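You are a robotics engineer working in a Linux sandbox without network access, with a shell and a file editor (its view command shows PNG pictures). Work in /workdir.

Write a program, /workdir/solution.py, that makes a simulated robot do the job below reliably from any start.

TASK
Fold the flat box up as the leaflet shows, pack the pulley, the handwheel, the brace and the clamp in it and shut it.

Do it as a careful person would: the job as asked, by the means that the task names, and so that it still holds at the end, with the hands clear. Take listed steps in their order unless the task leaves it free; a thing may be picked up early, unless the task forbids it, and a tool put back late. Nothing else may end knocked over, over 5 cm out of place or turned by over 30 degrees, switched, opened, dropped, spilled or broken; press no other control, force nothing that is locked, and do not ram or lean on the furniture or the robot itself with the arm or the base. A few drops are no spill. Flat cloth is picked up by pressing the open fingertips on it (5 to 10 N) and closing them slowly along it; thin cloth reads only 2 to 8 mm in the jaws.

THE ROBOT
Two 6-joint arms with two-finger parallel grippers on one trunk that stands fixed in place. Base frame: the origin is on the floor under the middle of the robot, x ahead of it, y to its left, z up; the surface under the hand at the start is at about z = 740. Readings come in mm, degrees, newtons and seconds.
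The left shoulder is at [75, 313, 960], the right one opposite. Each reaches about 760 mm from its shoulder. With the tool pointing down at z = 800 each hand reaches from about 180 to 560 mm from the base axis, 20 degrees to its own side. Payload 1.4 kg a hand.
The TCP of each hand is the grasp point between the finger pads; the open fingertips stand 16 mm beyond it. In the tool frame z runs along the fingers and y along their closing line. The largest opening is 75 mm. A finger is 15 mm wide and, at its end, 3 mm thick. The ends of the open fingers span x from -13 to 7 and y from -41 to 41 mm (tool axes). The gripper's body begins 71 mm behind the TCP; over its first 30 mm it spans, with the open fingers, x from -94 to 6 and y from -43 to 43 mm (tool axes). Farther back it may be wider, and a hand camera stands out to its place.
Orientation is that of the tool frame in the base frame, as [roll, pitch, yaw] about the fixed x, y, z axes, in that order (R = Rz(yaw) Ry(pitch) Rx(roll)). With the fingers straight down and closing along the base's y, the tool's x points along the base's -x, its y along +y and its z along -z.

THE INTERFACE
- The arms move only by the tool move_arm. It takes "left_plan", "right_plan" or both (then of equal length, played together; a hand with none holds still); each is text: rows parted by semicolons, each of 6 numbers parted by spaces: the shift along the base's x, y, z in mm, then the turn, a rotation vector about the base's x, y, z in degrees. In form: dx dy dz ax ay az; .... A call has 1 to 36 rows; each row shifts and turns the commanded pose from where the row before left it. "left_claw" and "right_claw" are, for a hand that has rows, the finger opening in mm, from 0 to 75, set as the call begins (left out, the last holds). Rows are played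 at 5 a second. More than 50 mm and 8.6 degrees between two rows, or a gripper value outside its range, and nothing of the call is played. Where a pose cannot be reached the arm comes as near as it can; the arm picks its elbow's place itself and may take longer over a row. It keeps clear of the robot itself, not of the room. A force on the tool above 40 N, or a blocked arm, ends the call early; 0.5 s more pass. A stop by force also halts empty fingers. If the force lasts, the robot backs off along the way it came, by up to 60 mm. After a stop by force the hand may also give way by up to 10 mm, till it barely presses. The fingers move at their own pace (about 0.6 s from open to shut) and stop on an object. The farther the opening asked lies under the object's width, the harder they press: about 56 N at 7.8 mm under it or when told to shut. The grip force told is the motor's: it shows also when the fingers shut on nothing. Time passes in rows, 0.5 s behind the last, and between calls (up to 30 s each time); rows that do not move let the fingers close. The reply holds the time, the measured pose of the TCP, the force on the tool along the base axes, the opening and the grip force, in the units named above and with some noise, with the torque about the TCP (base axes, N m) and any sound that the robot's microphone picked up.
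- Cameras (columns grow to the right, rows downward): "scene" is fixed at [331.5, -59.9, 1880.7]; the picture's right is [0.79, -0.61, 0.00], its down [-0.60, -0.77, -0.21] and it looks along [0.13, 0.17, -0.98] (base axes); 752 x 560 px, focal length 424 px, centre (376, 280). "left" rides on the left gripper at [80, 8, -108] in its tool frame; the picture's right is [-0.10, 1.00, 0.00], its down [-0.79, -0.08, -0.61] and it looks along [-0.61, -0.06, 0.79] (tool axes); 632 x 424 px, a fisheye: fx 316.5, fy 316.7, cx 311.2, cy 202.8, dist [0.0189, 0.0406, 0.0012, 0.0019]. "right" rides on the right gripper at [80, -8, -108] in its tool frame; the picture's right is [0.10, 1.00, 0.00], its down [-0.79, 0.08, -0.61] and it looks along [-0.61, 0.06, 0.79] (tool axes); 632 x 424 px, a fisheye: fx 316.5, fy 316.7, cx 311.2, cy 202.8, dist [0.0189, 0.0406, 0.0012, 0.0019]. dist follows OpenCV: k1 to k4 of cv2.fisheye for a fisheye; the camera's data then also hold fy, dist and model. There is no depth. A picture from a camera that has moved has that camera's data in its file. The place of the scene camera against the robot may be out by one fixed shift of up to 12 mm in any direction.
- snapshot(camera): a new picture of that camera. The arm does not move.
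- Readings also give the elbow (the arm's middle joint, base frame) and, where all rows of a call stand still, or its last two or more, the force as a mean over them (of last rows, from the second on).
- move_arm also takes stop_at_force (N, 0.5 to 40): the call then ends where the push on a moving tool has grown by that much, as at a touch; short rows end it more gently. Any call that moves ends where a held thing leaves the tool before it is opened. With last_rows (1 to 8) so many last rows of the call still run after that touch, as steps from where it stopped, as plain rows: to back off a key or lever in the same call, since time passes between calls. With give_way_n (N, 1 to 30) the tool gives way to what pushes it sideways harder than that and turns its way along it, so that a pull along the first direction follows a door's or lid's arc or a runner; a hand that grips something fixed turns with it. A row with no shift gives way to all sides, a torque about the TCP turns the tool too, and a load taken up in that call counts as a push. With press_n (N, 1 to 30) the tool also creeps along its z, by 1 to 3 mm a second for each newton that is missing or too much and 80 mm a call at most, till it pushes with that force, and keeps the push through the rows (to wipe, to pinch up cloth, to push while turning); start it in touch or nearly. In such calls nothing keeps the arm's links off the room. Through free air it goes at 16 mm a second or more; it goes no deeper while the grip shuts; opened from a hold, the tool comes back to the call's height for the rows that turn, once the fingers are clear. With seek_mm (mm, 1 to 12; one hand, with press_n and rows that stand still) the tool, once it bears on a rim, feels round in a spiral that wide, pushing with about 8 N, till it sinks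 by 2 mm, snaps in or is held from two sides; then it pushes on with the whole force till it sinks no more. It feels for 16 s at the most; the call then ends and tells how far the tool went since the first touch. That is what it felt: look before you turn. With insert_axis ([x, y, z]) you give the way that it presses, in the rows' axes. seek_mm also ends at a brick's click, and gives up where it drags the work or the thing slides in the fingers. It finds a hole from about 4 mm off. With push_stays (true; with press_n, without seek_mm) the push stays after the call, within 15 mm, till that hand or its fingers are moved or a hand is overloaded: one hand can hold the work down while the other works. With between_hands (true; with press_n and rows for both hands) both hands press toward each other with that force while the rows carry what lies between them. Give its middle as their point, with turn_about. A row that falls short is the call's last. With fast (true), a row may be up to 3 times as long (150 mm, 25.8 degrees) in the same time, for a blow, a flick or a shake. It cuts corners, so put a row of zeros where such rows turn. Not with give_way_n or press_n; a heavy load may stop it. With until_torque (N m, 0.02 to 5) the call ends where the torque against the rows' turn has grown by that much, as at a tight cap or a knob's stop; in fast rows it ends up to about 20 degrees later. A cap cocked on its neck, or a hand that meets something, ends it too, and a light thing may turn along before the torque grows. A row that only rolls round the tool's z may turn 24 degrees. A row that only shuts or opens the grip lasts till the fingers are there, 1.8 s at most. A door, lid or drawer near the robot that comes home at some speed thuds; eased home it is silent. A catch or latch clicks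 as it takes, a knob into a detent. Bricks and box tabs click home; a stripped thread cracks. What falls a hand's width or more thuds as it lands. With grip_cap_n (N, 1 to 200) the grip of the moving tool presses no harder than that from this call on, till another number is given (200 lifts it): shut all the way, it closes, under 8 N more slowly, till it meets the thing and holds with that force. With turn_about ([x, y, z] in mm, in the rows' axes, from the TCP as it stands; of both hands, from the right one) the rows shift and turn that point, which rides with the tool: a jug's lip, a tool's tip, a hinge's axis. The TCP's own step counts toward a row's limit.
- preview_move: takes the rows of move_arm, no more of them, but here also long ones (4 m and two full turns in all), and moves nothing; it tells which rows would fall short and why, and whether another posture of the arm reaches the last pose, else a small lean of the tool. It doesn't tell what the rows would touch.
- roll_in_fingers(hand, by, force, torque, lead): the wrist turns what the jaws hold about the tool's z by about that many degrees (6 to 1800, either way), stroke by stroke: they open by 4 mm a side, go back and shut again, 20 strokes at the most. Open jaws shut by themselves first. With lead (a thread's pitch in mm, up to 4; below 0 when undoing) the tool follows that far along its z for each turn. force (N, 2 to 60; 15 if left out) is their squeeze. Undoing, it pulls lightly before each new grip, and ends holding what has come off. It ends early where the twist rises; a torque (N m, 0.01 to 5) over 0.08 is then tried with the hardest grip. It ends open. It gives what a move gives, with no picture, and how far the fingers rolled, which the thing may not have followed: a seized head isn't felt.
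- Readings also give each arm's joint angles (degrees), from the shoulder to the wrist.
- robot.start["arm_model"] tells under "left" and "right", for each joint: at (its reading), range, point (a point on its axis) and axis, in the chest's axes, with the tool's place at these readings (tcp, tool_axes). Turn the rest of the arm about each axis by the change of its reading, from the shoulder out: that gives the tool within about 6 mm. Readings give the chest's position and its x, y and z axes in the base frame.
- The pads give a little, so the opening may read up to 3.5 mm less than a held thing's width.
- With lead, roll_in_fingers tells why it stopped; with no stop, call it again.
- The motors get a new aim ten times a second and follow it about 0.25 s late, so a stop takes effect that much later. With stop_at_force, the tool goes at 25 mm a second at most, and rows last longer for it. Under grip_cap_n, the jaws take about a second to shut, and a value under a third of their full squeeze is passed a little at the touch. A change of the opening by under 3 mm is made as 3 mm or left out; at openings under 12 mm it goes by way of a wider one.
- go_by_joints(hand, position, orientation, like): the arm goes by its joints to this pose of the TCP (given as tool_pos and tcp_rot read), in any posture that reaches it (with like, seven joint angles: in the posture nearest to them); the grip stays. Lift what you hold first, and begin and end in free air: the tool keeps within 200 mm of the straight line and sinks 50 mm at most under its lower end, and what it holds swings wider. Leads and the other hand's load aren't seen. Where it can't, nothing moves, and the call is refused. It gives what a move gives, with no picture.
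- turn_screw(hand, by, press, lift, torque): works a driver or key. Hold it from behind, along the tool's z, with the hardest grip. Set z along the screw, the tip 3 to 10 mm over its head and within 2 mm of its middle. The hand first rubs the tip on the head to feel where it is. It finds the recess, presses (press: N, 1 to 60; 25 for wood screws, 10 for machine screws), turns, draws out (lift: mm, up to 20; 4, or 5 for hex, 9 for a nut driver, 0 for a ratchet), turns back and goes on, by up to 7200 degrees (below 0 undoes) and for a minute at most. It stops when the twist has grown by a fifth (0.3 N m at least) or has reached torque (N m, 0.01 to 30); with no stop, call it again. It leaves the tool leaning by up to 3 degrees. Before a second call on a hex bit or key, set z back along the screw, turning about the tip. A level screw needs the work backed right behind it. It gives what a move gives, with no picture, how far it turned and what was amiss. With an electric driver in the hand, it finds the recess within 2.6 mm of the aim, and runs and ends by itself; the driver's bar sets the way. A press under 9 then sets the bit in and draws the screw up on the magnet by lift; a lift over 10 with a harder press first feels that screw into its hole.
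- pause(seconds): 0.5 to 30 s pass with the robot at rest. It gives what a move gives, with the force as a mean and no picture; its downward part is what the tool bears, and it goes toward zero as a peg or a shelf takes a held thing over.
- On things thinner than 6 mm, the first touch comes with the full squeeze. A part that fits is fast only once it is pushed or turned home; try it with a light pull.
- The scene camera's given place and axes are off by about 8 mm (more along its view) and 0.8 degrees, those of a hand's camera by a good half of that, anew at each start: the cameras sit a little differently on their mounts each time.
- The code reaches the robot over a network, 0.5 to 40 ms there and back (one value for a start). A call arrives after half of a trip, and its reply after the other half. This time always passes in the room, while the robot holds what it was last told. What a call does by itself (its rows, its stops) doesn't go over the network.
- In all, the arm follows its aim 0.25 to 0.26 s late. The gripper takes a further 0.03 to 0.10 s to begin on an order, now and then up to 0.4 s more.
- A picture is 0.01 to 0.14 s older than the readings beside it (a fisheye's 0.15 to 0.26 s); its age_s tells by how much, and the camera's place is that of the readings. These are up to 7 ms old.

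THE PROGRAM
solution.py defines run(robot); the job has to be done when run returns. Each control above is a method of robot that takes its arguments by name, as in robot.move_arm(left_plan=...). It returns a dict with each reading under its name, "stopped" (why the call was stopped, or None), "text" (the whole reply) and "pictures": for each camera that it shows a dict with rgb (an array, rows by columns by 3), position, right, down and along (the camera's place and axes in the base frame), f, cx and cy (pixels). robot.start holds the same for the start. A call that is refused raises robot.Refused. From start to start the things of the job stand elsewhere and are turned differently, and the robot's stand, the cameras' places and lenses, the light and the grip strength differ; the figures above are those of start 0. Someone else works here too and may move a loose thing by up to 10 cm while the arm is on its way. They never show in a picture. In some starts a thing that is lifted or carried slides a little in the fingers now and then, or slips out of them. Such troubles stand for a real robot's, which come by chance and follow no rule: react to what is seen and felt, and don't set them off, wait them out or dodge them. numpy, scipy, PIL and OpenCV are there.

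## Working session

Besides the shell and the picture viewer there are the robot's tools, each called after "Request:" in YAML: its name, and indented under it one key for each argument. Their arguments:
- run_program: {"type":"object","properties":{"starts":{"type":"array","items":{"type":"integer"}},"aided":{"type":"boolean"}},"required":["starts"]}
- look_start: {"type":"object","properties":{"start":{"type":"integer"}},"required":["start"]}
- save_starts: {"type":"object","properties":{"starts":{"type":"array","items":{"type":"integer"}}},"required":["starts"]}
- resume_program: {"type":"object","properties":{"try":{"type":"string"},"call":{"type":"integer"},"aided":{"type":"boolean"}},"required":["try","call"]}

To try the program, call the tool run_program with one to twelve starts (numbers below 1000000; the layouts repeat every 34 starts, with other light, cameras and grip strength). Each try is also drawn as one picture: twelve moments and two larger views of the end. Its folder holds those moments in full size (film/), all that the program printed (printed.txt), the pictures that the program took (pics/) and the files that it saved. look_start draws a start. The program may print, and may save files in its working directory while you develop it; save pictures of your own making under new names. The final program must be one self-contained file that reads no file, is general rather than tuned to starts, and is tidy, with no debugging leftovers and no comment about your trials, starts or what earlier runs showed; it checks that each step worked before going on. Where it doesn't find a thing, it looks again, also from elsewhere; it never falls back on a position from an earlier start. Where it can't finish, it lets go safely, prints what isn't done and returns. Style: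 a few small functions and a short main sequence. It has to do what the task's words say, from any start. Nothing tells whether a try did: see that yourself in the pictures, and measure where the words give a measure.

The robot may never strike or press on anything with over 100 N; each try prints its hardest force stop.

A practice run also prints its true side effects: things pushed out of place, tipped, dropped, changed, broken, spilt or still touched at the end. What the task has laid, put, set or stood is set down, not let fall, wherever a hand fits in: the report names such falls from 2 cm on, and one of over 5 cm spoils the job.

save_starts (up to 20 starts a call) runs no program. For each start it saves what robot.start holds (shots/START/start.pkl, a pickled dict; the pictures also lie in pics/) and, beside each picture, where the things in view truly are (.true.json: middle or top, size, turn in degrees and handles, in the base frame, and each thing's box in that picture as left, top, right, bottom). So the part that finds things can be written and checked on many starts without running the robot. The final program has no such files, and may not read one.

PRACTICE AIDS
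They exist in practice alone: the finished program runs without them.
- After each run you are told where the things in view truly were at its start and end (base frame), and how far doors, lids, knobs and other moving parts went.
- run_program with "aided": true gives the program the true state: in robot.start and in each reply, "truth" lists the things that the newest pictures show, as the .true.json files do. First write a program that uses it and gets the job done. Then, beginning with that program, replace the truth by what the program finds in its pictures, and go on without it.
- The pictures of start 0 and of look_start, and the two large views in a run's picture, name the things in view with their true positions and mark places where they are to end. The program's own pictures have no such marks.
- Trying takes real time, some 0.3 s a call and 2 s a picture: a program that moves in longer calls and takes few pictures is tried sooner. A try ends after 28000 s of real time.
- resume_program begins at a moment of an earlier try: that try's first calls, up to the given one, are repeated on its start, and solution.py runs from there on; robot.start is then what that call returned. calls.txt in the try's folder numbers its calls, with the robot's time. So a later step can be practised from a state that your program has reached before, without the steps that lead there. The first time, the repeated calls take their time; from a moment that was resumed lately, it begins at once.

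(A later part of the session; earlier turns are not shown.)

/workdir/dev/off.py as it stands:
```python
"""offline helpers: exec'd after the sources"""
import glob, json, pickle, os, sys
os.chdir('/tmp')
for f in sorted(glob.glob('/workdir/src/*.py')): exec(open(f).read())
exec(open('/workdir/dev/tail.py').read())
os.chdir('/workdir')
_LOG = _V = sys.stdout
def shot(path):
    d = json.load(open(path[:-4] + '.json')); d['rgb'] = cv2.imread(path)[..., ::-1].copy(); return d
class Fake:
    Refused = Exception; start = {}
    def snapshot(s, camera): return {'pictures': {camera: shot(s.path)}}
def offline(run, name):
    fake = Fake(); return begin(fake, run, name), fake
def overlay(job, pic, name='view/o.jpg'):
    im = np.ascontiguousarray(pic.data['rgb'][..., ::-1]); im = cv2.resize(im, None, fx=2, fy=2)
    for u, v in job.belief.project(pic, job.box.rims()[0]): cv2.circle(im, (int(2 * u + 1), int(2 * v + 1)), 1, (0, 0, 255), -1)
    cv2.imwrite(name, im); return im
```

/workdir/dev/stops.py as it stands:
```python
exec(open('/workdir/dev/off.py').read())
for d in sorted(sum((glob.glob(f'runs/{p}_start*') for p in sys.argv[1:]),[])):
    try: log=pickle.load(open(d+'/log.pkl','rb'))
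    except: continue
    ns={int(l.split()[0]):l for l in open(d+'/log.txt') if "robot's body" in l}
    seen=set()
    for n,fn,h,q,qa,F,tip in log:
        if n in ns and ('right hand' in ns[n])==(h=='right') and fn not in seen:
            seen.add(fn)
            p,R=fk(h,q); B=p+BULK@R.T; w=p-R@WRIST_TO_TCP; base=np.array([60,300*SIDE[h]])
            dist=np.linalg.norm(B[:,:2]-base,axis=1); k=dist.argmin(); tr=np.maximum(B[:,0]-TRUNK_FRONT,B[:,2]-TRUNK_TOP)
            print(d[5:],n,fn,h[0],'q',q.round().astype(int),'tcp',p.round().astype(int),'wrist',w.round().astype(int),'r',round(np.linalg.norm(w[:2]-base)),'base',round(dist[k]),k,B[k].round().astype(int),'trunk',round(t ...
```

```bash
cd /workdir; python3 dev/stops.py 109 2>&1 | cut -c1-220; grep -E "^(35[0-9]) " runs/109_start86/moves.txt | cut -c1-260; grep -l preview dev/*.py | head
```

```text
109_start60 322 bend r q [ 77 -26 162  15 119 -61] tcp [ 215 -134  877] wrist [  94 -149  998] r 155 base 133 10 [ 138 -192  928] trunk 26 5
109_start74 312 bend r q [ 81  -8 150  24 130 -50] tcp [ 223 -130  883] wrist [  92 -105  993] r 197 base 153 10 [ 134 -166  935] trunk 14 5
109_start76 34 drag r q [  9  -9 139  50  89  -7] tcp [ 219 -277  869] wrist [ 261 -268 1035] r 204 base 65 2 [ 125 -307  973] trunk 53 0
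109_start76 350 bend r q [ 79 -29 159  35 124 -37] tcp [ 197 -185  881] wrist [  85 -163 1010] r 139 base 97 10 [ 109 -217  937] trunk 34 1
109_start77 315 bend r q [ 84 -32 159  36 126 -33] tcp [ 191 -183  886] wrist [  74 -168 1011] r 133 base 92 10 [ 101 -218  937] trunk 35 0
109_start86 356 bend_on_lid r q [ 99 -46 154  58 127 -16] tcp [ 154 -194  920] wrist [  44 -201 1052] r 100 base 62 10 [  68 -239  970] trunk 46 0
109_start86 357 bend r q [ 89 -45 161  43 125 -30] tcp [ 175 -187  895] wrist [  62 -194 1025] r 106 base 73 10 [  89 -232  943] trunk 21 0
350 hold_wall l [ 50 -90  79] F [5 2 0] w 55.7 g 0   
351 look left 0.95/0.5 [ 437.  -219.3  113.1] err [-3.3 -5.2 -1. ] {'rim': (90, 87), 'back': (40, 43), 'flap': (0, -11)}
352 hold_wall l [ 53 -81  14] F [-7 -3  0] w 55.7 g 0   
353 hold_wall l [ 51 -82  18] F [ 2  1 -1] w 8.6 g 53   
354 look_at_lid r [120 109 239] F [ 0  1 -1] w 74.9 g 0   
355 look right 1.00/0.5 [ 437.3 -218.3  112.9] err [-4.4 -5.7 -0.6] {'inner': (90, 94), 'back': (40, 43), 'flap': (0, -11)}
355 choose bend_on_lid r [0, 20] -12
356 bend_on_lid r [121 233 171] F [-1  0 -2] w 60.2 g 0  ["right hand out of reach, approached as far as the arm can: row 35 (row 35: the arm would meet the robot's body"] 
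357 bend r [119 213 145] F [ 0 -1 -2] w 60.2 g 0  ["right hand out of reach, approached as far as the arm can: row 4 (row 4: the arm would meet the robot's body; "] 
358 bend r [119 213 144] F [-1 -1 -2] w 0.0 g 41  ["right hand out of reach, approached as far as the arm can: row 1 (row 1: the arm would meet the robot's body; "] 
359 bend r [119 233 163] F [ 0 -1  2] w 30.1 g 0  ["right hand out of reach, approached as far as the arm can: row 7 (row 7: the arm would meet the robot's body; "] 
359 MISHAP fold wing near wing the near wing has not followed the fingers  [ 446. -212.  113.]
dev/e1.py
dev/f8.py
```

```bash
cd /workdir; ls; wc -l src/*.py; cat src/a_math.py src/b_box.py
```

```text
__pycache__
dev
log.txt
moves.txt
pics
runs
shots
solution.py
src
start0
view
  117 src/a_math.py
   81 src/b_box.py
  287 src/c_vision.py
  225 src/d_hands.py
   64 src/e_table.py
  233 src/f_survey.py
  137 src/g_crease.py
  195 src/h_walls.py
  171 src/i_lid.py
  146 src/j_pack.py
   80 src/k_main.py
 1736 total
"""Folds the flat box, packs the four parts and shuts it.

Box frame: origin at the middle of the box's floor on the table, +y toward the lid, z up.
Lengths are in mm, angles in degrees, forces in N.
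"""
import re
from contextlib import suppress
from itertools import chain, product
from typing import NamedTuple

import cv2
import numpy as np
from scipy.ndimage import map_coordinates
from scipy.spatial.transform import Rotation

X, Y, Z = np.eye(3)
TABLE = 740.0
SIDE = {'left': 1, 'right': -1}
OTHER = {'left': 'right', 'right': 'left'}
DOWN = np.diag([-1.0, 1.0, -1.0])


class Failed(Exception):
    """A step did not give what it should."""


def need(ok, what):
    if not ok:
        raise Failed(what)


# ---------------------------------------------------------------- geometry and arm model

def rot(axis, deg):
    x, y, z = axis
    K = np.array([[0, -z, y], [z, 0, -x], [-y, x, 0]]) / np.sqrt(x * x + y * y + z * z)
    a = np.radians(deg)
    return np.eye(3) + np.sin(a) * K + (1 - np.cos(a)) * K @ K


def turned(v):
    a = np.linalg.norm(v)
    return rot(v, a) if a > 1e-9 else np.eye(3)


def rotvec(R):
    return np.degrees(Rotation.from_matrix(R).as_rotvec())


def wrap(deg):
    return (deg + 180) % 360 - 180


def upright(yaw):
    """The tool pointing down, its fingers closing along the direction yaw + 90."""
    return rot(Z, yaw) @ DOWN


WRIST_TO_TCP = np.array([44, 0, 166.3])
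LOW = np.array([-148, -88, 16, -88, 2, -118])
HIGH = np.array([173, 118, 175, 88, 178, 118])
JOINT_STIFFNESS = np.array([333, 333, 333, 15, 15, 15.0])  # N m per radian


def fk(hand, q, err=np.zeros(8)):
    """TCP pose at joint angles q; err: shift and tilt of the arm's foot, errors of its lengths."""
    m = SIDE[hand]
    R = turned([err[3], err[4], 0]) @ rot(Z, -m * q[0])
    p = np.array([60, 300.0 * m, 919]) + err[:3] + R @ [20, 0, 41]
    R = R @ rot(Y, q[1])
    p = p + R @ [0, 0, 264 + err[5]]
    R = R @ rot(Y, q[2] - 90)
    p = p + R @ [245 + err[6], 0, 60]
    R = R @ rot(Y, q[3] - 90)
    p = p + R @ [0, 0, -74 - err[7]]
    R = R @ rot(X, m * (q[4] - 90)) @ rot(Z, m * q[5]) @ DOWN
    return p + R @ WRIST_TO_TCP, R


def ik(hand, p, R):
    """Joint angles for a TCP pose, and the margin to the nearest limit (below 0: out of reach)."""
    m = SIDE[hand]
    w = p - R @ WRIST_TO_TCP - [60, 300 * m, 960]
    a = np.arctan2(w[1], w[0])
    L = rot(Z, -np.degrees(a)) @ R
    lean, tilt = np.arcsin(np.clip(L[1, 2], -1, 1)), np.arctan2(L[0, 2], -L[2, 2])
    r, z = np.hypot(w[0], w[1]) - 20 - 74 * np.sin(tilt), w[2] + 74 * np.cos(tilt)
    upper, fore, span = 264.0, np.hypot(245, 60), np.hypot(r, z)
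    c = (span ** 2 - upper ** 2 - fore ** 2) / (2 * upper * fore)
    elbow = np.arccos(np.clip(c, -1, 1))
    q2 = np.arctan2(r, z) - np.arctan2(fore * np.sin(elbow), upper + fore * np.cos(elbow))
    q3 = elbow + np.arctan2(60, 245)
    B = (rot(Y, -np.degrees(tilt)) @ rot(X, np.degrees(lean)) @ DOWN).T @ L
    q = np.degrees([-m * a, q2, q3, np.pi - tilt - q2 - q3, np.pi / 2 + m * lean,
                    -m * np.arctan2(B[1, 0], B[0, 0])])
    return q, min(np.min(q - LOW), np.min(HIGH - q), upper + fore - span)


BULK = np.array([(0, 0, 16), (-47, 0, -25), (98, 0, -105), *product((-94, 6), (-43, 43), (-66, -100))])  # of a gripper
TRUNK_FRONT, TRUNK_TOP = 166.0, 862.0


def leeway(hand, p, R):
    """How far a pose is from the arm's limits, and the gripper from the robot's trunk, shoulder and mast."""
    x, y, z = (p + BULK @ R.T).T
    shoulder = np.maximum(np.hypot(x - 60, y - 300 * SIDE[hand]) - 72, z - 1120)
    return min(ik(hand, p, R)[1], *np.maximum(x - TRUNK_FRONT, z - TRUNK_TOP), *shoulder, *np.hypot(x, y) - 90)


def jacobian(hand, q, point):
    """How a point of the tool moves with each joint, in m per radian."""
    def place(angles):
        p, R = fk(hand, angles)
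        return p + R @ point
    here = place(q)
    return np.array([place(q + 0.01 * e) - here for e in np.eye(6)]).T / np.radians(10)


# ---------------------------------------------------------------- the box as hinged panels

def mirrored(points):
    return [(-x, y) for x, y in points[::-1]]


def whole(half):
    return half + mirrored(half)


# name: parent, a point on the hinge, the way the panel lies from it, outline (all on the flat blank)
PANELS = {
    'floor': (None, None, None, whole([(96.5, -84), (96.5, 84)])),
    'front': ('floor', (0, -84), (0, -1), whole([(97.3, -132.5), (97.3, -84)])),
    'rim': ('front', (0, -132.5), (0, -1), whole([(94, -139), (94, -132.5)])),
    'inner': ('rim', (0, -139), (0, -1), whole([(37, -186), (38, -189), (68, -189), (69, -186), (91, -186), (94, -139)])),
    'back': ('floor', (0, 84), (0, 1), whole([(96.6, 84), (96.6, 132)])),
    'lid': ('back', (0, 132), (0, 1), whole([(93.5, 132), (93.5, 290)])),
    'flap': ('lid', (0, 290), (0, 1), whole([(87, 290), (75, 329.2)])),
}
for s, end, flip in ((1, 'near', list), (-1, 'far', mirrored)):
    PANELS.update({
        end + ' side': ('floor', (96.5 * s, 0), (s, 0), flip([(96.5, -81), (144.7, -81), (144.7, 81), (96.5, 81)])),
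        end + ' front ear': (end + ' side', (120 * s, -81), (0, -1),
                             flip([(100.2, -81), (100.2, -139.8), (133.2, -139.9), (143, -120), (143, -81)])),
        end + ' back ear': (end + ' side', (120 * s, 81), (0, 1),
                            flip([(100.2, 81), (142.8, 81), (142.7, 118), (133, 136.2), (100.2, 136.2)])),
        end + ' wing': ('lid', (93.5 * s, 200), (s, 0),
                        flip([(93.5, 139), (103, 141), (113, 148), (122, 163), (132, 184), (131.6, 270), (93.5, 284)])),
    })
FOLDS = list(PANELS)[1:]


def rim_samples(outline, gap=5.0):
    """Points along an outline, and the outline's direction at each."""
    points, ways = [], []
    for a, b in zip(np.array(outline, float), np.roll(outline, -1, 0)):
        length = np.linalg.norm(b - a)
        n = max(1, int(length / gap))
        points += [a + (b - a) * (k + 0.5) / n for k in range(n)]
        ways += [(b - a) / length] * n
    return np.c_[points, np.zeros(len(points))], np.c_[ways, np.zeros(len(ways))]


RIMS = {name: rim_samples(panel[3]) for name, panel in PANELS.items()}
OWNER = np.concatenate([[name] * len(RIMS[name][0]) for name in PANELS])


def carried_by(name):
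    return [name] + [c for child, panel in PANELS.items() if panel[0] == name for c in carried_by(child)]


MOVES_WITH = {name: np.isin(OWNER, carried_by(name)) for name in FOLDS}


class Box:
    """The box's place and fold angles; called with a point of the box frame, it gives that in the base frame."""

    def __init__(self, state):
        self.centre, self.yaw = np.array([state[0], state[1], TABLE]), state[2]
        self.R = rot(Z, self.yaw)
        self.fold = dict(zip(FOLDS, state[3:]))
        self.frames, self.hinges = {'floor': (self(0, 0, 1.5), self.R)}, {}
        for name in FOLDS:
            parent, point, way, _ = PANELS[name]
            origin, R = self.frames[parent]
            point, axis = np.array([*point, 0.0]), np.array([way[1], -way[0], 0.0])
            Q = rot(axis, self.fold[name])
            self.frames[name] = origin + R @ (point - Q @ point), R @ Q
            self.hinges[name] = origin + R @ point, R @ axis

    def __call__(self, x, y, z):
        return self.centre + self.R @ [x, y, z]

    def rims(self):
        """Points on all panels' rims, with the rim's direction and the panel's normal at each."""
        parts = [(origin + RIMS[name][0] @ R.T, RIMS[name][1] @ R.T, np.tile(R[:, 2], (len(RIMS[name][0]), 1)))
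                 for name, (origin, R) in self.frames.items()]
        return [np.concatenate(part) for part in zip(*parts)]
```

```bash
cd /workdir; cat src/c_vision.py src/d_hands.py
```

```text
# ---------------------------------------------------------------- pictures

MOUNT = {hand: (np.array([79.8, 7.8 * m, -107.7]),
                Rotation.from_matrix([[-0.0974 * m, 0.9952, 0], [-0.787, -0.077 * m, -0.6121],
                                      [-0.6092, -0.0596 * m, 0.7908]]).as_matrix()) for hand, m in SIDE.items()}
FINGERTIP = np.array([5.8, 1.7, 16.0])  # the corner of a fingertip that tops it in the hand camera's picture


class Picture:
    """A picture with its lens, and what in it is card (+1), bare table (-1) or neither (0)."""

    def __init__(self, name, data, white=None):
        self.name, self.data = name, data
        self.place = np.array(data['position'], float)
        self.axes = Rotation.from_matrix([data['right'], data['down'], data['along']]).as_matrix()
        rgb = data['rgb'].astype(np.float32)
        self.blue = cv2.GaussianBlur(rgb[..., 2], (0, 0), 0.6)
        log = np.log(cv2.GaussianBlur(rgb, (0, 0), 0.9) + 4)
        self.light = np.exp(log.mean(2))
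        colour = np.dstack([log[..., 0] - log[..., 2], log[..., 1] - (log[..., 0] + log[..., 2]) / 2])
        if white is None:
            bright = (self.light > np.percentile(self.light, 70)) & (np.abs(colour[..., 0] - 0.09) < 0.22)
            white = np.median(colour[bright], 0)
        self.white, self.colour = white, colour - white
        warm, green = self.colour[..., 0], self.colour[..., 1]
        card = (warm > 0.21) & (warm < 0.75) & (np.abs(green - 0.05) < 0.09) & (self.light > 22)
        self.kind = card.astype(np.float32) - ((warm <= 0.21) & (self.light > 62))
        if name != 'scene':
            self.kind[320:] = 0
            R = self.axes.T @ MOUNT[name][1]
            self.joints = ik(name, self.place - R @ MOUNT[name][0], R)[0]

    def pixels(self, v):
        """Pixels of points given in the camera's frame."""
        d = self.data
        if 'dist' not in d:
            return v[..., :2] / v[..., 2:] * d['f'] + [d['cx'] - 0.5, d['cy'] - 0.5]
        r = np.hypot(v[..., 0], v[..., 1]) + 1e-9
        a = np.minimum(np.arctan2(r, v[..., 2]), 1.55)
        a = a * (1 + sum(k * a ** (2 * i + 2) for i, k in enumerate(d['dist'])))
        return v[..., :2] * (a / r)[..., None] * [d['f'], d['fy']] + [d['cx'] - 0.5, d['cy'] - 0.5]

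    def read(self, image, uv):
        return map_coordinates(image, [uv[..., 1], uv[..., 0]], order=1)

    def drawn(self, outlines):
        """Mask of the panels, given the pixels of their rims."""
        mask = np.zeros(self.kind.shape, np.uint8)
        for uv in outlines:
            for name in PANELS:
                cv2.fillPoly(mask, [np.round(uv[OWNER == name] * 8).astype(np.int32)], 1, shift=3)
        return mask

    def card_edges(self, uv, outward, reach):
        """How far out from each point the nearest edge from card to table lies, and where one was found."""
        steps = np.arange(-reach.max() - 5, reach.max() + 5.5).round()
        kind = self.read(self.kind, uv[:, None] + outward[:, None] * steps[:, None])
        edge = (kind[:, :-7] > 0.5) & (kind[:, 2:-5] > 0.5) & (kind[:, 5:-2] < -0.5) & (kind[:, 7:] < -0.5)
        middle = steps[:-7] + 3.5
        cost = np.where(edge & (np.abs(middle) <= reach[:, None]), np.abs(middle), np.inf)
        found, rough = np.isfinite(cost.min(1)), middle[cost.argmin(1)]
        fine = rough[:, None] + np.arange(-4, 4.1, 0.5)
        blue = self.read(self.blue, uv[:, None] + outward[:, None] * fine[..., None])
        rise = blue[:, 2:] - blue[:, :-2]
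        rows, k = np.arange(len(uv)), rise[:, 1:-1].argmax(1) + 1
        a, b, c = rise[rows, k - 1], rise[rows, k], rise[rows, k + 1]
        shift = fine[rows, k + 1] + 0.25 * np.clip((a - c) / np.minimum(a - 2 * b + c, -1e-6), -2, 2)
        return shift, found & (b > 3)

    def fingertip(self, near):
        """The top of the dark finger that ends near a pixel, or None where its background is dark too."""
        u, v = np.round(near).astype(int) - [30, 28]
        patch = cv2.resize(self.data['rgb'][v:v + 68, u:u + 60].max(2).astype(np.float32), None, fx=4, fy=4)
        patch = cv2.GaussianBlur(patch, (0, 0), 2)
        level = (np.median(patch[:60]) + np.percentile(patch[-40:], 15)) / 2
        for _ in range(2):
            count, labels, stats, _ = cv2.connectedComponentsWithStats((patch < level).astype(np.uint8))
            if count < 2:
                return None
            finger = labels == 1 + stats[1:, 4].argmax()
            top, widths = finger.any(1).argmax(), finger.sum(1)
            if not (14 < top < 210 and widths[top + 16] < 46 and 52 < widths[top + 60] < 92):
                return None
            middle = np.nonzero(finger[top:top + 8])[1].mean()
            level = (patch[top - 12, int(middle)] + patch[top + 20, int(middle)]) / 2
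        return np.array([u + (middle + 0.5) / 4 - 0.5, v + top / 4 - 0.5])


# ---------------------------------------------------------------- what is known of box, cameras and arms

PLACE, ANGLES, SCENE = np.arange(3), np.arange(3, 3 + len(FOLDS)), np.arange(17, 23)
ARM = {'left': np.arange(23, 49), 'right': np.arange(49, 75)}  # joint offsets, foot and lengths, camera mount, play
PLAY = np.array([0.12, 0.1, 0.15, 0.3, 0.3, 0.4])
AGREES = 0.55  # the share of the box's outline that a picture has to bear out


class Belief:
    """One Kalman filter over the box's place and folds and the errors of cameras and arms."""

    def __init__(self):
        arm = np.r_[0.6, 0.8, 1, 2.5, 2, 2.5, 4, 3, 3, 0.25, 0.25, 1.5, 2, 1.5, 4, 4, 6, 0.4, 0.4, 0.4, PLAY]
        self.x = np.zeros(75)
        self.P = np.diag(np.r_[15, 15, 3, [0.3] * len(FOLDS), 10, 10, 12, 0.8, 0.8, 0.8, arm, arm] ** 2)
        self.joints, self.white, self.made = {}, {}, (None, None)

    @property
    def box(self):
        if not np.array_equal(self.made[0], self.x[:17]):
            self.made = self.x[:17].copy(), Box(self.x[:17])
        return self.made[1]

    def loosen(self, which, spread):
        self.P[which, which] += np.square(spread)

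    def expect(self, folds, spread):
        """Take it that these folds now stand at about these angles."""
        for name, angle in folds.items():
            i = ANGLES[FOLDS.index(name)]
            self.P[i], self.P[:, i] = 0, 0
            self.x[i], self.P[i, i] = angle, spread ** 2

    def true_pose(self, hand, q, x=None):
        e = (self.x if x is None else x)[ARM[hand]]
        return fk(hand, q + e[:6] + e[20:], e[6:14])

    def camera(self, pic, x=None):
        """Place and axes of the camera that took a picture."""
        x = self.x if x is None else x
        if pic.name == 'scene':
            return pic.place + x[SCENE[:3]], turned(x[SCENE[3:]]) @ pic.axes
        p, R = self.true_pose(pic.name, pic.joints, x)
        e, (place, axes) = x[ARM[pic.name][14:20]], MOUNT[pic.name]
        return p + R @ (place + e[:3]), turned(e[3:]) @ axes @ R.T

    def project(self, pic, points):
        place, axes = self.camera(pic)
        return pic.pixels((points - place) @ axes.T)

    def picture(self, name, data):
        pic = Picture(name, data, self.white.get(name))
        self.white[name] = pic.white
        if name != 'scene':
            keep = np.exp(-np.abs(pic.joints - self.joints.get(name, pic.joints)).max() / 25) * 0.95
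            play, self.joints[name] = ARM[name][20:], pic.joints
            self.x[play] *= keep
            self.P[play] *= keep
            self.P[:, play] *= keep
            self.loosen(play, PLAY * np.sqrt(1 - keep ** 2))
        return pic

    def outline(self, pic, x):
        """The box's outline in a picture: pixels, outward normals, and how each point moves with the state."""
        box, (place, axes) = Box(x[:17]), self.camera(pic, x)
        points, ways, normals = box.rims()

        def seen(p):
            return pic.pixels((p - place) @ axes.T)
        faces = seen(points + 1.5 * normals), seen(points - 1.5 * normals)
        mask = pic.drawn(faces).astype(np.float32)
        along = seen(points + 0.5 * ways) - seen(points - 0.5 * ways)
        across = along[:, ::-1] * [1, -1] / (np.linalg.norm(along, axis=1)[:, None] + 1e-9)
        index, outward = np.tile(np.arange(len(points)), 2), np.r_[across, -across]
        upper = (((faces[0] - faces[1])[index] * outward).sum(1) > 0)[:, None]
        uv = np.where(upper, faces[0][index], faces[1][index])
        free = sum(pic.read(mask, uv + k * outward) for k in (2, 4, 7)) < 0.3
        size = (632, 318) if pic.name != 'scene' else pic.kind.shape[::-1]
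        free &= (uv > 6).all(1) & (uv < np.subtract(size, 6)).all(1)
        index, outward, uv = index[free], outward[free], uv[free]
        points = points[index] + np.where(upper[free], 1.5, -1.5) * normals[index]
        slope = np.stack([((seen(points + 0.1 * e) - uv) * outward).sum(1) * 10 for e in np.eye(3)], 1)
        H = np.zeros((len(uv), len(x)))
        H[:, :2] = slope[:, :2]
        H[:, 2] = np.radians((np.cross(Z, points - box.centre) * slope).sum(1))
        for i, name in zip(ANGLES, FOLDS):
            point, axis = box.hinges[name]
            H[:, i] = np.radians((np.cross(axis, points - point) * slope).sum(1)) * MOVES_WITH[name][index]
        for i in SCENE if pic.name == 'scene' else ARM[pic.name]:
            place2, axes2 = self.camera(pic, x + 0.01 * np.eye(len(x))[i])
            H[:, i] = (((points - place2) @ axes2.T @ axes + place - points) * slope).sum(1) * 100
        return uv, outward, H

    def fit(self, pic):
        """Take in a picture's outline of the box if it agrees; gives the share of the outline that does."""
        x, known = self.x, np.linalg.inv(self.P)
        for shrink in (1, 1, 0.6, 0.35, 0.2, 0.1, 0.05, 0, 0):
            uv, outward, H = self.outline(pic, x)
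            if len(uv) < 12:
                return 0.0
            reach = np.clip(3 * shrink * np.sqrt(np.einsum('ij,jk,ik->i', H, self.P, H, optimize=True)), 3.5, 70)
            shift, found = pic.card_edges(uv, outward, reach)
            if found.sum() < 12:
                return 0.0
            A, r, scale = H[found], shift[found], np.maximum(reach[found] / 6, 0.6)
            step = np.zeros(len(x))
            for k in range(4):
                weight = 1 / (1 + ((r - A @ step) / (scale * (3 if k == 0 else 1))) ** 2) / (2.5 * scale) ** 2
                information = known + (A.T * weight) @ A
                step = np.linalg.solve(information, A.T @ (weight * r) - known @ (x - self.x))
            x = x + step
        inside, outside, blue_in, blue_out = (pic.read(layer, uv + k * outward)
                                              for layer in (pic.kind, pic.blue) for k in (-3, 4))
        telling = (inside != 0) & (outside != 0) & ((inside < 0) | (outside > 0) | (blue_out > blue_in + 12))
        good = (np.abs(r - A @ step) < 1.5).sum()
        share = good / max(telling.sum(), good, 22)
        if share > AGREES:
            self.x, self.P = x, np.linalg.inv(information)
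        return share

    def fit_fingertips(self, pic, width):
        """Take in where a hand's camera sees its own fingertips; gives how many it saw."""
        mount, count = ARM[pic.name][14:20], 0
        for finger in (1, -1):
            def seen(e):
                tip = (FINGERTIP + width / 2 * Y) * [1, finger, 1]
                return pic.pixels(turned(e[3:]) @ MOUNT[pic.name][1] @ (tip - MOUNT[pic.name][0] - e[:3]))
            e = self.x[mount]
            found = pic.fingertip(seen(e))
            if found is not None:
                H = np.zeros((2, len(self.x)))
                H[:, mount] = np.array([seen(e + 0.01 * k) - seen(e) for k in np.eye(6)]).T * 100
                S, miss = H @ self.P @ H.T + np.eye(2), found - seen(e)
                if miss @ np.linalg.solve(S, miss) < 20:
                    gain = self.P @ H.T @ np.linalg.inv(S)
                    self.x, self.P, count = self.x + gain @ miss, self.P - gain @ H @ self.P, count + 1
        return count

    def from_above(self, pic, image, height=3.0):
        """A picture's layer laid out on the table: 4 mm cells, rows along x from 0, columns along y from -800."""
        xs, ys = np.meshgrid(np.arange(0, 1000, 4.0), np.arange(-800, 600, 4.0), indexing='ij')
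        uv = self.project(pic, np.dstack([xs, ys, np.full_like(xs, TABLE + height)])).astype(np.float32)
        return cv2.remap(image, uv[..., 0], uv[..., 1], cv2.INTER_LINEAR)

    def search(self, pics, turns):
        """Set the box's place to where, among these turns, its shape covers the most card in the pictures."""
        kind = np.clip(sum(self.from_above(pic, pic.kind) for pic in pics), -1, 1)
        kind, best = np.pad(kind, 90), (-np.inf,)
        for yaw in turns:
            box = Box(np.r_[self.x[:2], yaw, self.x[ANGLES]])
            points, eye = box.rims()[0], self.camera(pics[0])[0]
            points = eye + (points - eye) * (eye[2] - TABLE - 3) / (eye[2] - points[:, 2:])
            shape = np.zeros((181, 181), np.uint8)
            for name in PANELS:
                cv2.fillPoly(shape, [np.round((points - box.centre)[OWNER == name][:, 1::-1] / 4 + 90).astype(np.int32)], 1)
            pattern = 2 * shape.astype(np.float32) - cv2.dilate(shape, np.ones((9, 9), np.uint8))
            _, score, _, (j, i) = cv2.minMaxLoc(cv2.matchTemplate(kind, pattern, cv2.TM_CCORR))
            best = max(best, (score / shape.sum(), 4 * i, 4 * j - 800, yaw))
        self.P[PLACE], self.P[:, PLACE] = 0, 0
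        self.x[PLACE] = best[1:]
        self.loosen(PLACE, [20, 20, 3])
        return best[0]

    def search_fold(self, pic, name, angles):
        """Set a fold to the angle, of these, at which the box's shape agrees best with a picture."""
        def score(angle):
            x = self.x[:17].copy()
            x[ANGLES[FOLDS.index(name)]] = angle
            points, _, normals = Box(x).rims()
            mask = pic.drawn([self.project(pic, points + k * normals) for k in (1.5, -1.5)])
            return pic.kind[mask > 0].sum() - 0.5 * abs(angle - self.box.fold[name])
        self.expect({name: max(angles, key=score)}, 6)

    def match(self, pic, folds):
        """Takes in a picture, doubting ever more of what was believed; tells whether it shows the box.

        folds: the angles that some folds may have come to.
        """
        before, fits = (self.x.copy(), self.P.copy()), []
        any_fold = {name: angle + np.arange(-45, 46, 5) for name, angle in self.box.fold.items()}
        for spread, sought, doubt in ((0.5, folds, 0), (6, folds, 0.04), (None, folds, 0.08), (3, any_fold | folds, 0.2)):
            self.x, self.P = map(np.copy, before)
            if spread:
                self.loosen(PLACE, [spread, spread, spread / 4])
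            else:
                self.search([pic], self.box.yaw + np.arange(-40, 41, 2))
            for _ in range(2 if sought else 1):
                for name, angles in sought.items():
                    self.search_fold(pic, name, angles)
                share = self.fit(pic)
            fits.append((share - doubt, self.x, self.P))
            share, x, P = max(fits, key=lambda fit: fit[0])
            if share > (0.8 if spread else AGREES):
                break
        self.x, self.P = (x, P) if share > AGREES else before
        self.told = '%.2f/%s' % (share, spread)  # dev
        return share > AGREES



# ---------------------------------------------------------------- moving and looking

class Touch(NamedTuple):
    """A fingertip's place, the tool's axes and its push, in the box frame."""
    point: tuple
    R: np.ndarray
    force: tuple = (0, 0, 0)
    finger: float = 0.0  # where that tip is on the closing line
    spill: float = 0.0  # how far from it, along that line, the push acts

    def by(self, shift):
        return self._replace(point=np.add(self.point, shift))

    def pushing(self, *force):
        return self._replace(force=force)


class Plane:
    """Touches in an upright plane through a point of the box frame; the fingers close along its way."""

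    def __init__(self, origin, way, flip, lean):
        self.origin, self.way = np.array([*origin, 0.0]), np.array([*way, 0.0])
        self.R = rot(self.way, lean) @ upright(np.degrees(np.arctan2(way[1], way[0])) - 90 * flip)
        self.flip = flip

    def __call__(self, x, z, pitch, finger=0.0, force=(0, 0), spill=0.0):
        """x, finger and the force's first part count along the way; at a positive pitch the tips point that way."""
        return Touch(self.origin + x * self.way + (z - 0.5) * Z, rot(np.cross(self.way, Z), pitch) @ self.R,
                     force[0] * self.way + force[1] * Z, self.flip * finger, self.flip * spill)

    def tip(self, job, hand, finger):
        place = job.tip(hand, self.flip * finger) - self.origin
        return place @ self.way, place[2]


GIVE = 0.11  # mm per N that the fingers yield unseen by the motors
SLACK = np.array([0.25, 0.3, 0.35, 0.35, 0.35, 0.4])  # how far friction keeps each joint behind its aim


class Job:
    """The robot, the pose last asked of each hand, and what is believed of the box."""

    def __init__(self, robot):
        self.robot, self.now, self.belief = robot, dict(robot.start), Belief()
        self.aim = {hand: self.reading(hand) for hand in SIDE}
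        self.parts, self.places, self.edge, self.room, self.clicks = {}, {}, None, np.inf, 0

    @property
    def box(self):
        return self.belief.box

    def reading(self, hand):
        return (np.array(self.now[hand + '_tool_pos'], float),
                Rotation.from_euler('xyz', self.now[hand + '_tcp_rot'], degrees=True).as_matrix())

    def width(self, hand):
        return self.now[hand + '_gripper_width']

    def grip(self, hand):
        return self.now[hand + '_grip_force']

    def push(self, hand):
        return -self.box.R.T @ self.now[hand + '_contact_force']

    def tip(self, hand, finger=0.0):
        """Where a fingertip is, in the box frame."""
        p, R = self.belief.true_pose(hand, ik(hand, *self.reading(hand))[0])
        return self.box.R.T @ (p + R @ [0, finger, 16] - self.box.centre)

    def command(self, hand, touch):
        """The pose to ask for so that the soft arm ends at a touch."""
        box, finger = self.box, np.array([0, touch.finger, 16])
        force, R = box.R @ touch.force, box.R @ touch.R
        p = box(*touch.point) + GIVE * force - R @ finger
        ask = p, R
        for _ in range(2):
            got = self.belief.true_pose(hand, ik(hand, *ask)[0])
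            ask = ask[0] + p - got[0], R @ got[1].T @ ask[1]
        if not force.any():
            return ask
        q = ik(hand, *ask)[0]
        bent = fk(hand, q + np.degrees(jacobian(hand, q, finger + touch.spill * Y).T @ force / JOINT_STIFFNESS))
        return bent[0] + ask[0] - fk(hand, q)[0], bent[1]

    def margin(self, hand, touches):
        return min(leeway(hand, *self.command(hand, touch)) for touch in touches)

    def choose(self, hand, options, touches, enough=6):
        """The first of the options whose touches are well within reach, or else the nearest to that."""
        best = (-np.inf, None)
        for option in options:
            best = max(best, (self.margin(hand, touches(*option)), option), key=lambda pair: pair[0])
            if best[0] >= enough:
                break
        trace_choice(self, hand, best)  # dev
        return best[1]

    def plane(self, hand, touches):
        """The plane along the box's middle, from front to back, leaned so that a hand reaches some touches."""
        options = [((0, 0), (0, 1), -1, lean) for lean in (0, 10, 20, 30, 40)]
        return Plane(*self.choose(hand, options, lambda *option: touches(Plane(*option))))

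    def play(self, ways, step, turn, hold, **settings):
        """Takes the hands through poses; tells whether they got to the end."""
        rows, leads_to = {hand: [] for hand in ways}, []
        for k in range(max(map(len, ways.values()))):
            legs = {}
            for hand, way in ways.items():
                (p0, R0), (p, R) = self.aim[hand], way[min(k, len(way) - 1)]
                legs[hand], self.aim[hand] = np.r_[p - p0, rotvec(R @ R0.T)], (p, R)
            n = 1 + int(max(max(np.linalg.norm(d[:3]) / step, np.linalg.norm(d[3:]) / turn) for d in legs.values()))
            leads_to += [k] * n
            for hand, leg in legs.items():
                rows[hand] += [' '.join(f'{v:.3f}' for v in leg / n)] * n
        leads_to += leads_to[-1:] * hold
        for i in range(0, len(leads_to), 36):
            plans = {h + '_plan': '; '.join((rows[h] + ['0 0 0 0 0 0'] * hold)[i:i + 36]) for h in ways}
            self.now.update(self.robot.move_arm(**plans, **settings))
            self.clicks += self.now['text'].count('click')
            trace_move(self, ways)  # dev
            stopped, wanted = self.now['stopped'], dict(self.aim)
            if stopped or 'out of reach' in self.now['text']:
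                self.aim.update({h: self.reading(h) for h in (SIDE if stopped else ways)})
                slipped = re.search(r'row (\d+).*left the tool', stopped or '')
                if not slipped:
                    return False
                k = leads_to[min(i + int(slipped[1]), len(leads_to)) - 1]
                return self.play({h: ways.get(h, [])[k:] or [wanted[h]] for h in SIDE}, step, turn, hold, **settings)
        return True

    def move(self, hand, touches, claw=None, cap=200, step=10, turn=8, hold=0, other=None):
        """Takes a hand through touches, and with it the other hand through its own."""
        ways = {hand: [self.command(hand, touch) for touch in touches]}
        if other:
            ways[OTHER[hand]] = [self.command(OTHER[hand], touch) for touch in other]
        grip = {} if claw is None else {hand + '_claw': float(np.clip(claw, 0, 75)), 'grip_cap_n': cap}
        done = self.play(ways, step, turn, hold, **grip)
        need(not self.now['stopped'], 'a hand has met something')
        return done

    def feel(self, hand, touch):
        """Sets the fingertips down lightly; tells how much higher than a touch they find what is there."""
        for z in (5, 2, -1, -4):
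            self.move(hand, [touch.by((z + 3) * Z), touch.by(z * Z).pushing(0, 0, -6)], step=8)
            if self.push(hand)[2] < -8:
                break
        return (self.tip(hand, touch.finger) - 0.06 * self.push(hand) - touch.point)[2]

    def wait(self, seconds):
        self.now.update(self.robot.pause(seconds=seconds))

    def fly(self, hand, pose, claw=None, height=120):
        """Takes a hand up, by its joints across, and down to a pose in free air."""
        def rise(p, R):
            lift = max(TABLE + height - p[2], 0)
            return [np.clip(ik(hand, p + k * lift * Z, R)[0], LOW + 3, HIGH - 3) for k in ((0.5, 1) if lift else (0,))]
        grip = {} if claw is None else {hand + '_claw': claw, 'grip_cap_n': 200}
        if hand == 'right':
            height = max(height, self.box.rims()[0][:, 2].max() - TABLE + 60)
        for _ in range(2):
            up, down = rise(*self.aim[hand]), rise(*pose)[::-1]
            across = np.linspace(up[-1], down[0], int(np.abs(down[0] - up[-1]).max() / 7) + 2)[1:-1]
            if self.play({hand: [fk(hand, q) for q in (*up, *across, *down)] + [pose]}, 48, 8.4, 1, **grip):
                q = ik(hand, *self.reading(hand))[0]
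                self.aim[hand] = fk(hand, q + np.clip(ik(hand, *pose)[0] - q, -SLACK, SLACK))
                return
            need(not self.now['stopped'], f'the {hand} hand has met something')
            if np.linalg.norm(self.aim[hand][0] - pose[0]) < 20:
                return
        raise Failed(f'the {hand} hand does not get through')

    def hover(self, hand, touch, claw=None, height=120):
        self.fly(hand, self.command(hand, touch), claw, height)

    def home(self, hand, height=120):
        place = np.array([250, 500.0 * SIDE[hand], 940])
        if np.linalg.norm(self.aim[hand][0] - place) > 30:
            self.fly(hand, (place, upright(30 * SIDE[hand])), height=height)

    def picture(self, camera):
        return self.belief.picture(camera, self.robot.snapshot(camera=camera)['pictures'][camera])

    def look(self, camera, folds=None):
        """Brings the belief up to date from a new picture, and gives that."""
        pic = self.picture(camera)
        seen = self.belief.match(pic, folds or {})
        trace_look(self, camera + ' ' + self.belief.told)  # dev
        need(seen, 'the box is not as expected')
        return pic

    def approach(self, hand, touch, claw, height=120):
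        """Brings a hand to a touch in free air and makes sure from there where the box is."""
        for _ in range(3):
            self.hover(hand, touch, claw, height)
            before = self.box(*touch.point)
            self.look(hand)
            shift = np.linalg.norm(self.box(*touch.point) - before)
            need(shift < 35, 'the box has been moved')
            if shift < 12:
                return

    def spot(self, place):
        """A place on the table in the box frame."""
        return self.box.R.T @ ([*place, TABLE] - self.box.centre)

    def riding(self, touch, pose):
        """Where a touch on the box comes to when the box is brought to a pose."""
        R = rot(Z, pose[2] - self.box.yaw)
        return Touch(self.spot(pose[:2]) + R @ touch.point, R @ touch.R)

    def heading(self, hand, spot):
        """The direction from an arm's foot to a spot, in the box frame."""
        x, y = spot - self.spot((60, 300 * SIDE[hand]))[:2]
        return np.degrees(np.arctan2(y, x))

    def view(self, hand, target, ways, height=130, lean=0):
        """A touch from which the hand's camera looks at a spot of the box frame, along one of these directions."""
        outward = rot(Z, self.heading(hand, target)) @ X

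        def poses(tilt, way):
            point = [*target, height] - 90 * rot(Z, way) @ X - 2 * tilt * outward
            return [Touch(point, rot(np.cross(outward, Z), tilt) @ rot(outward, lean) @ upright(way))]
        return poses(*self.choose(hand, product((0, 10, -10, 20, 35, 50), ways), poses, 9))[0]
```

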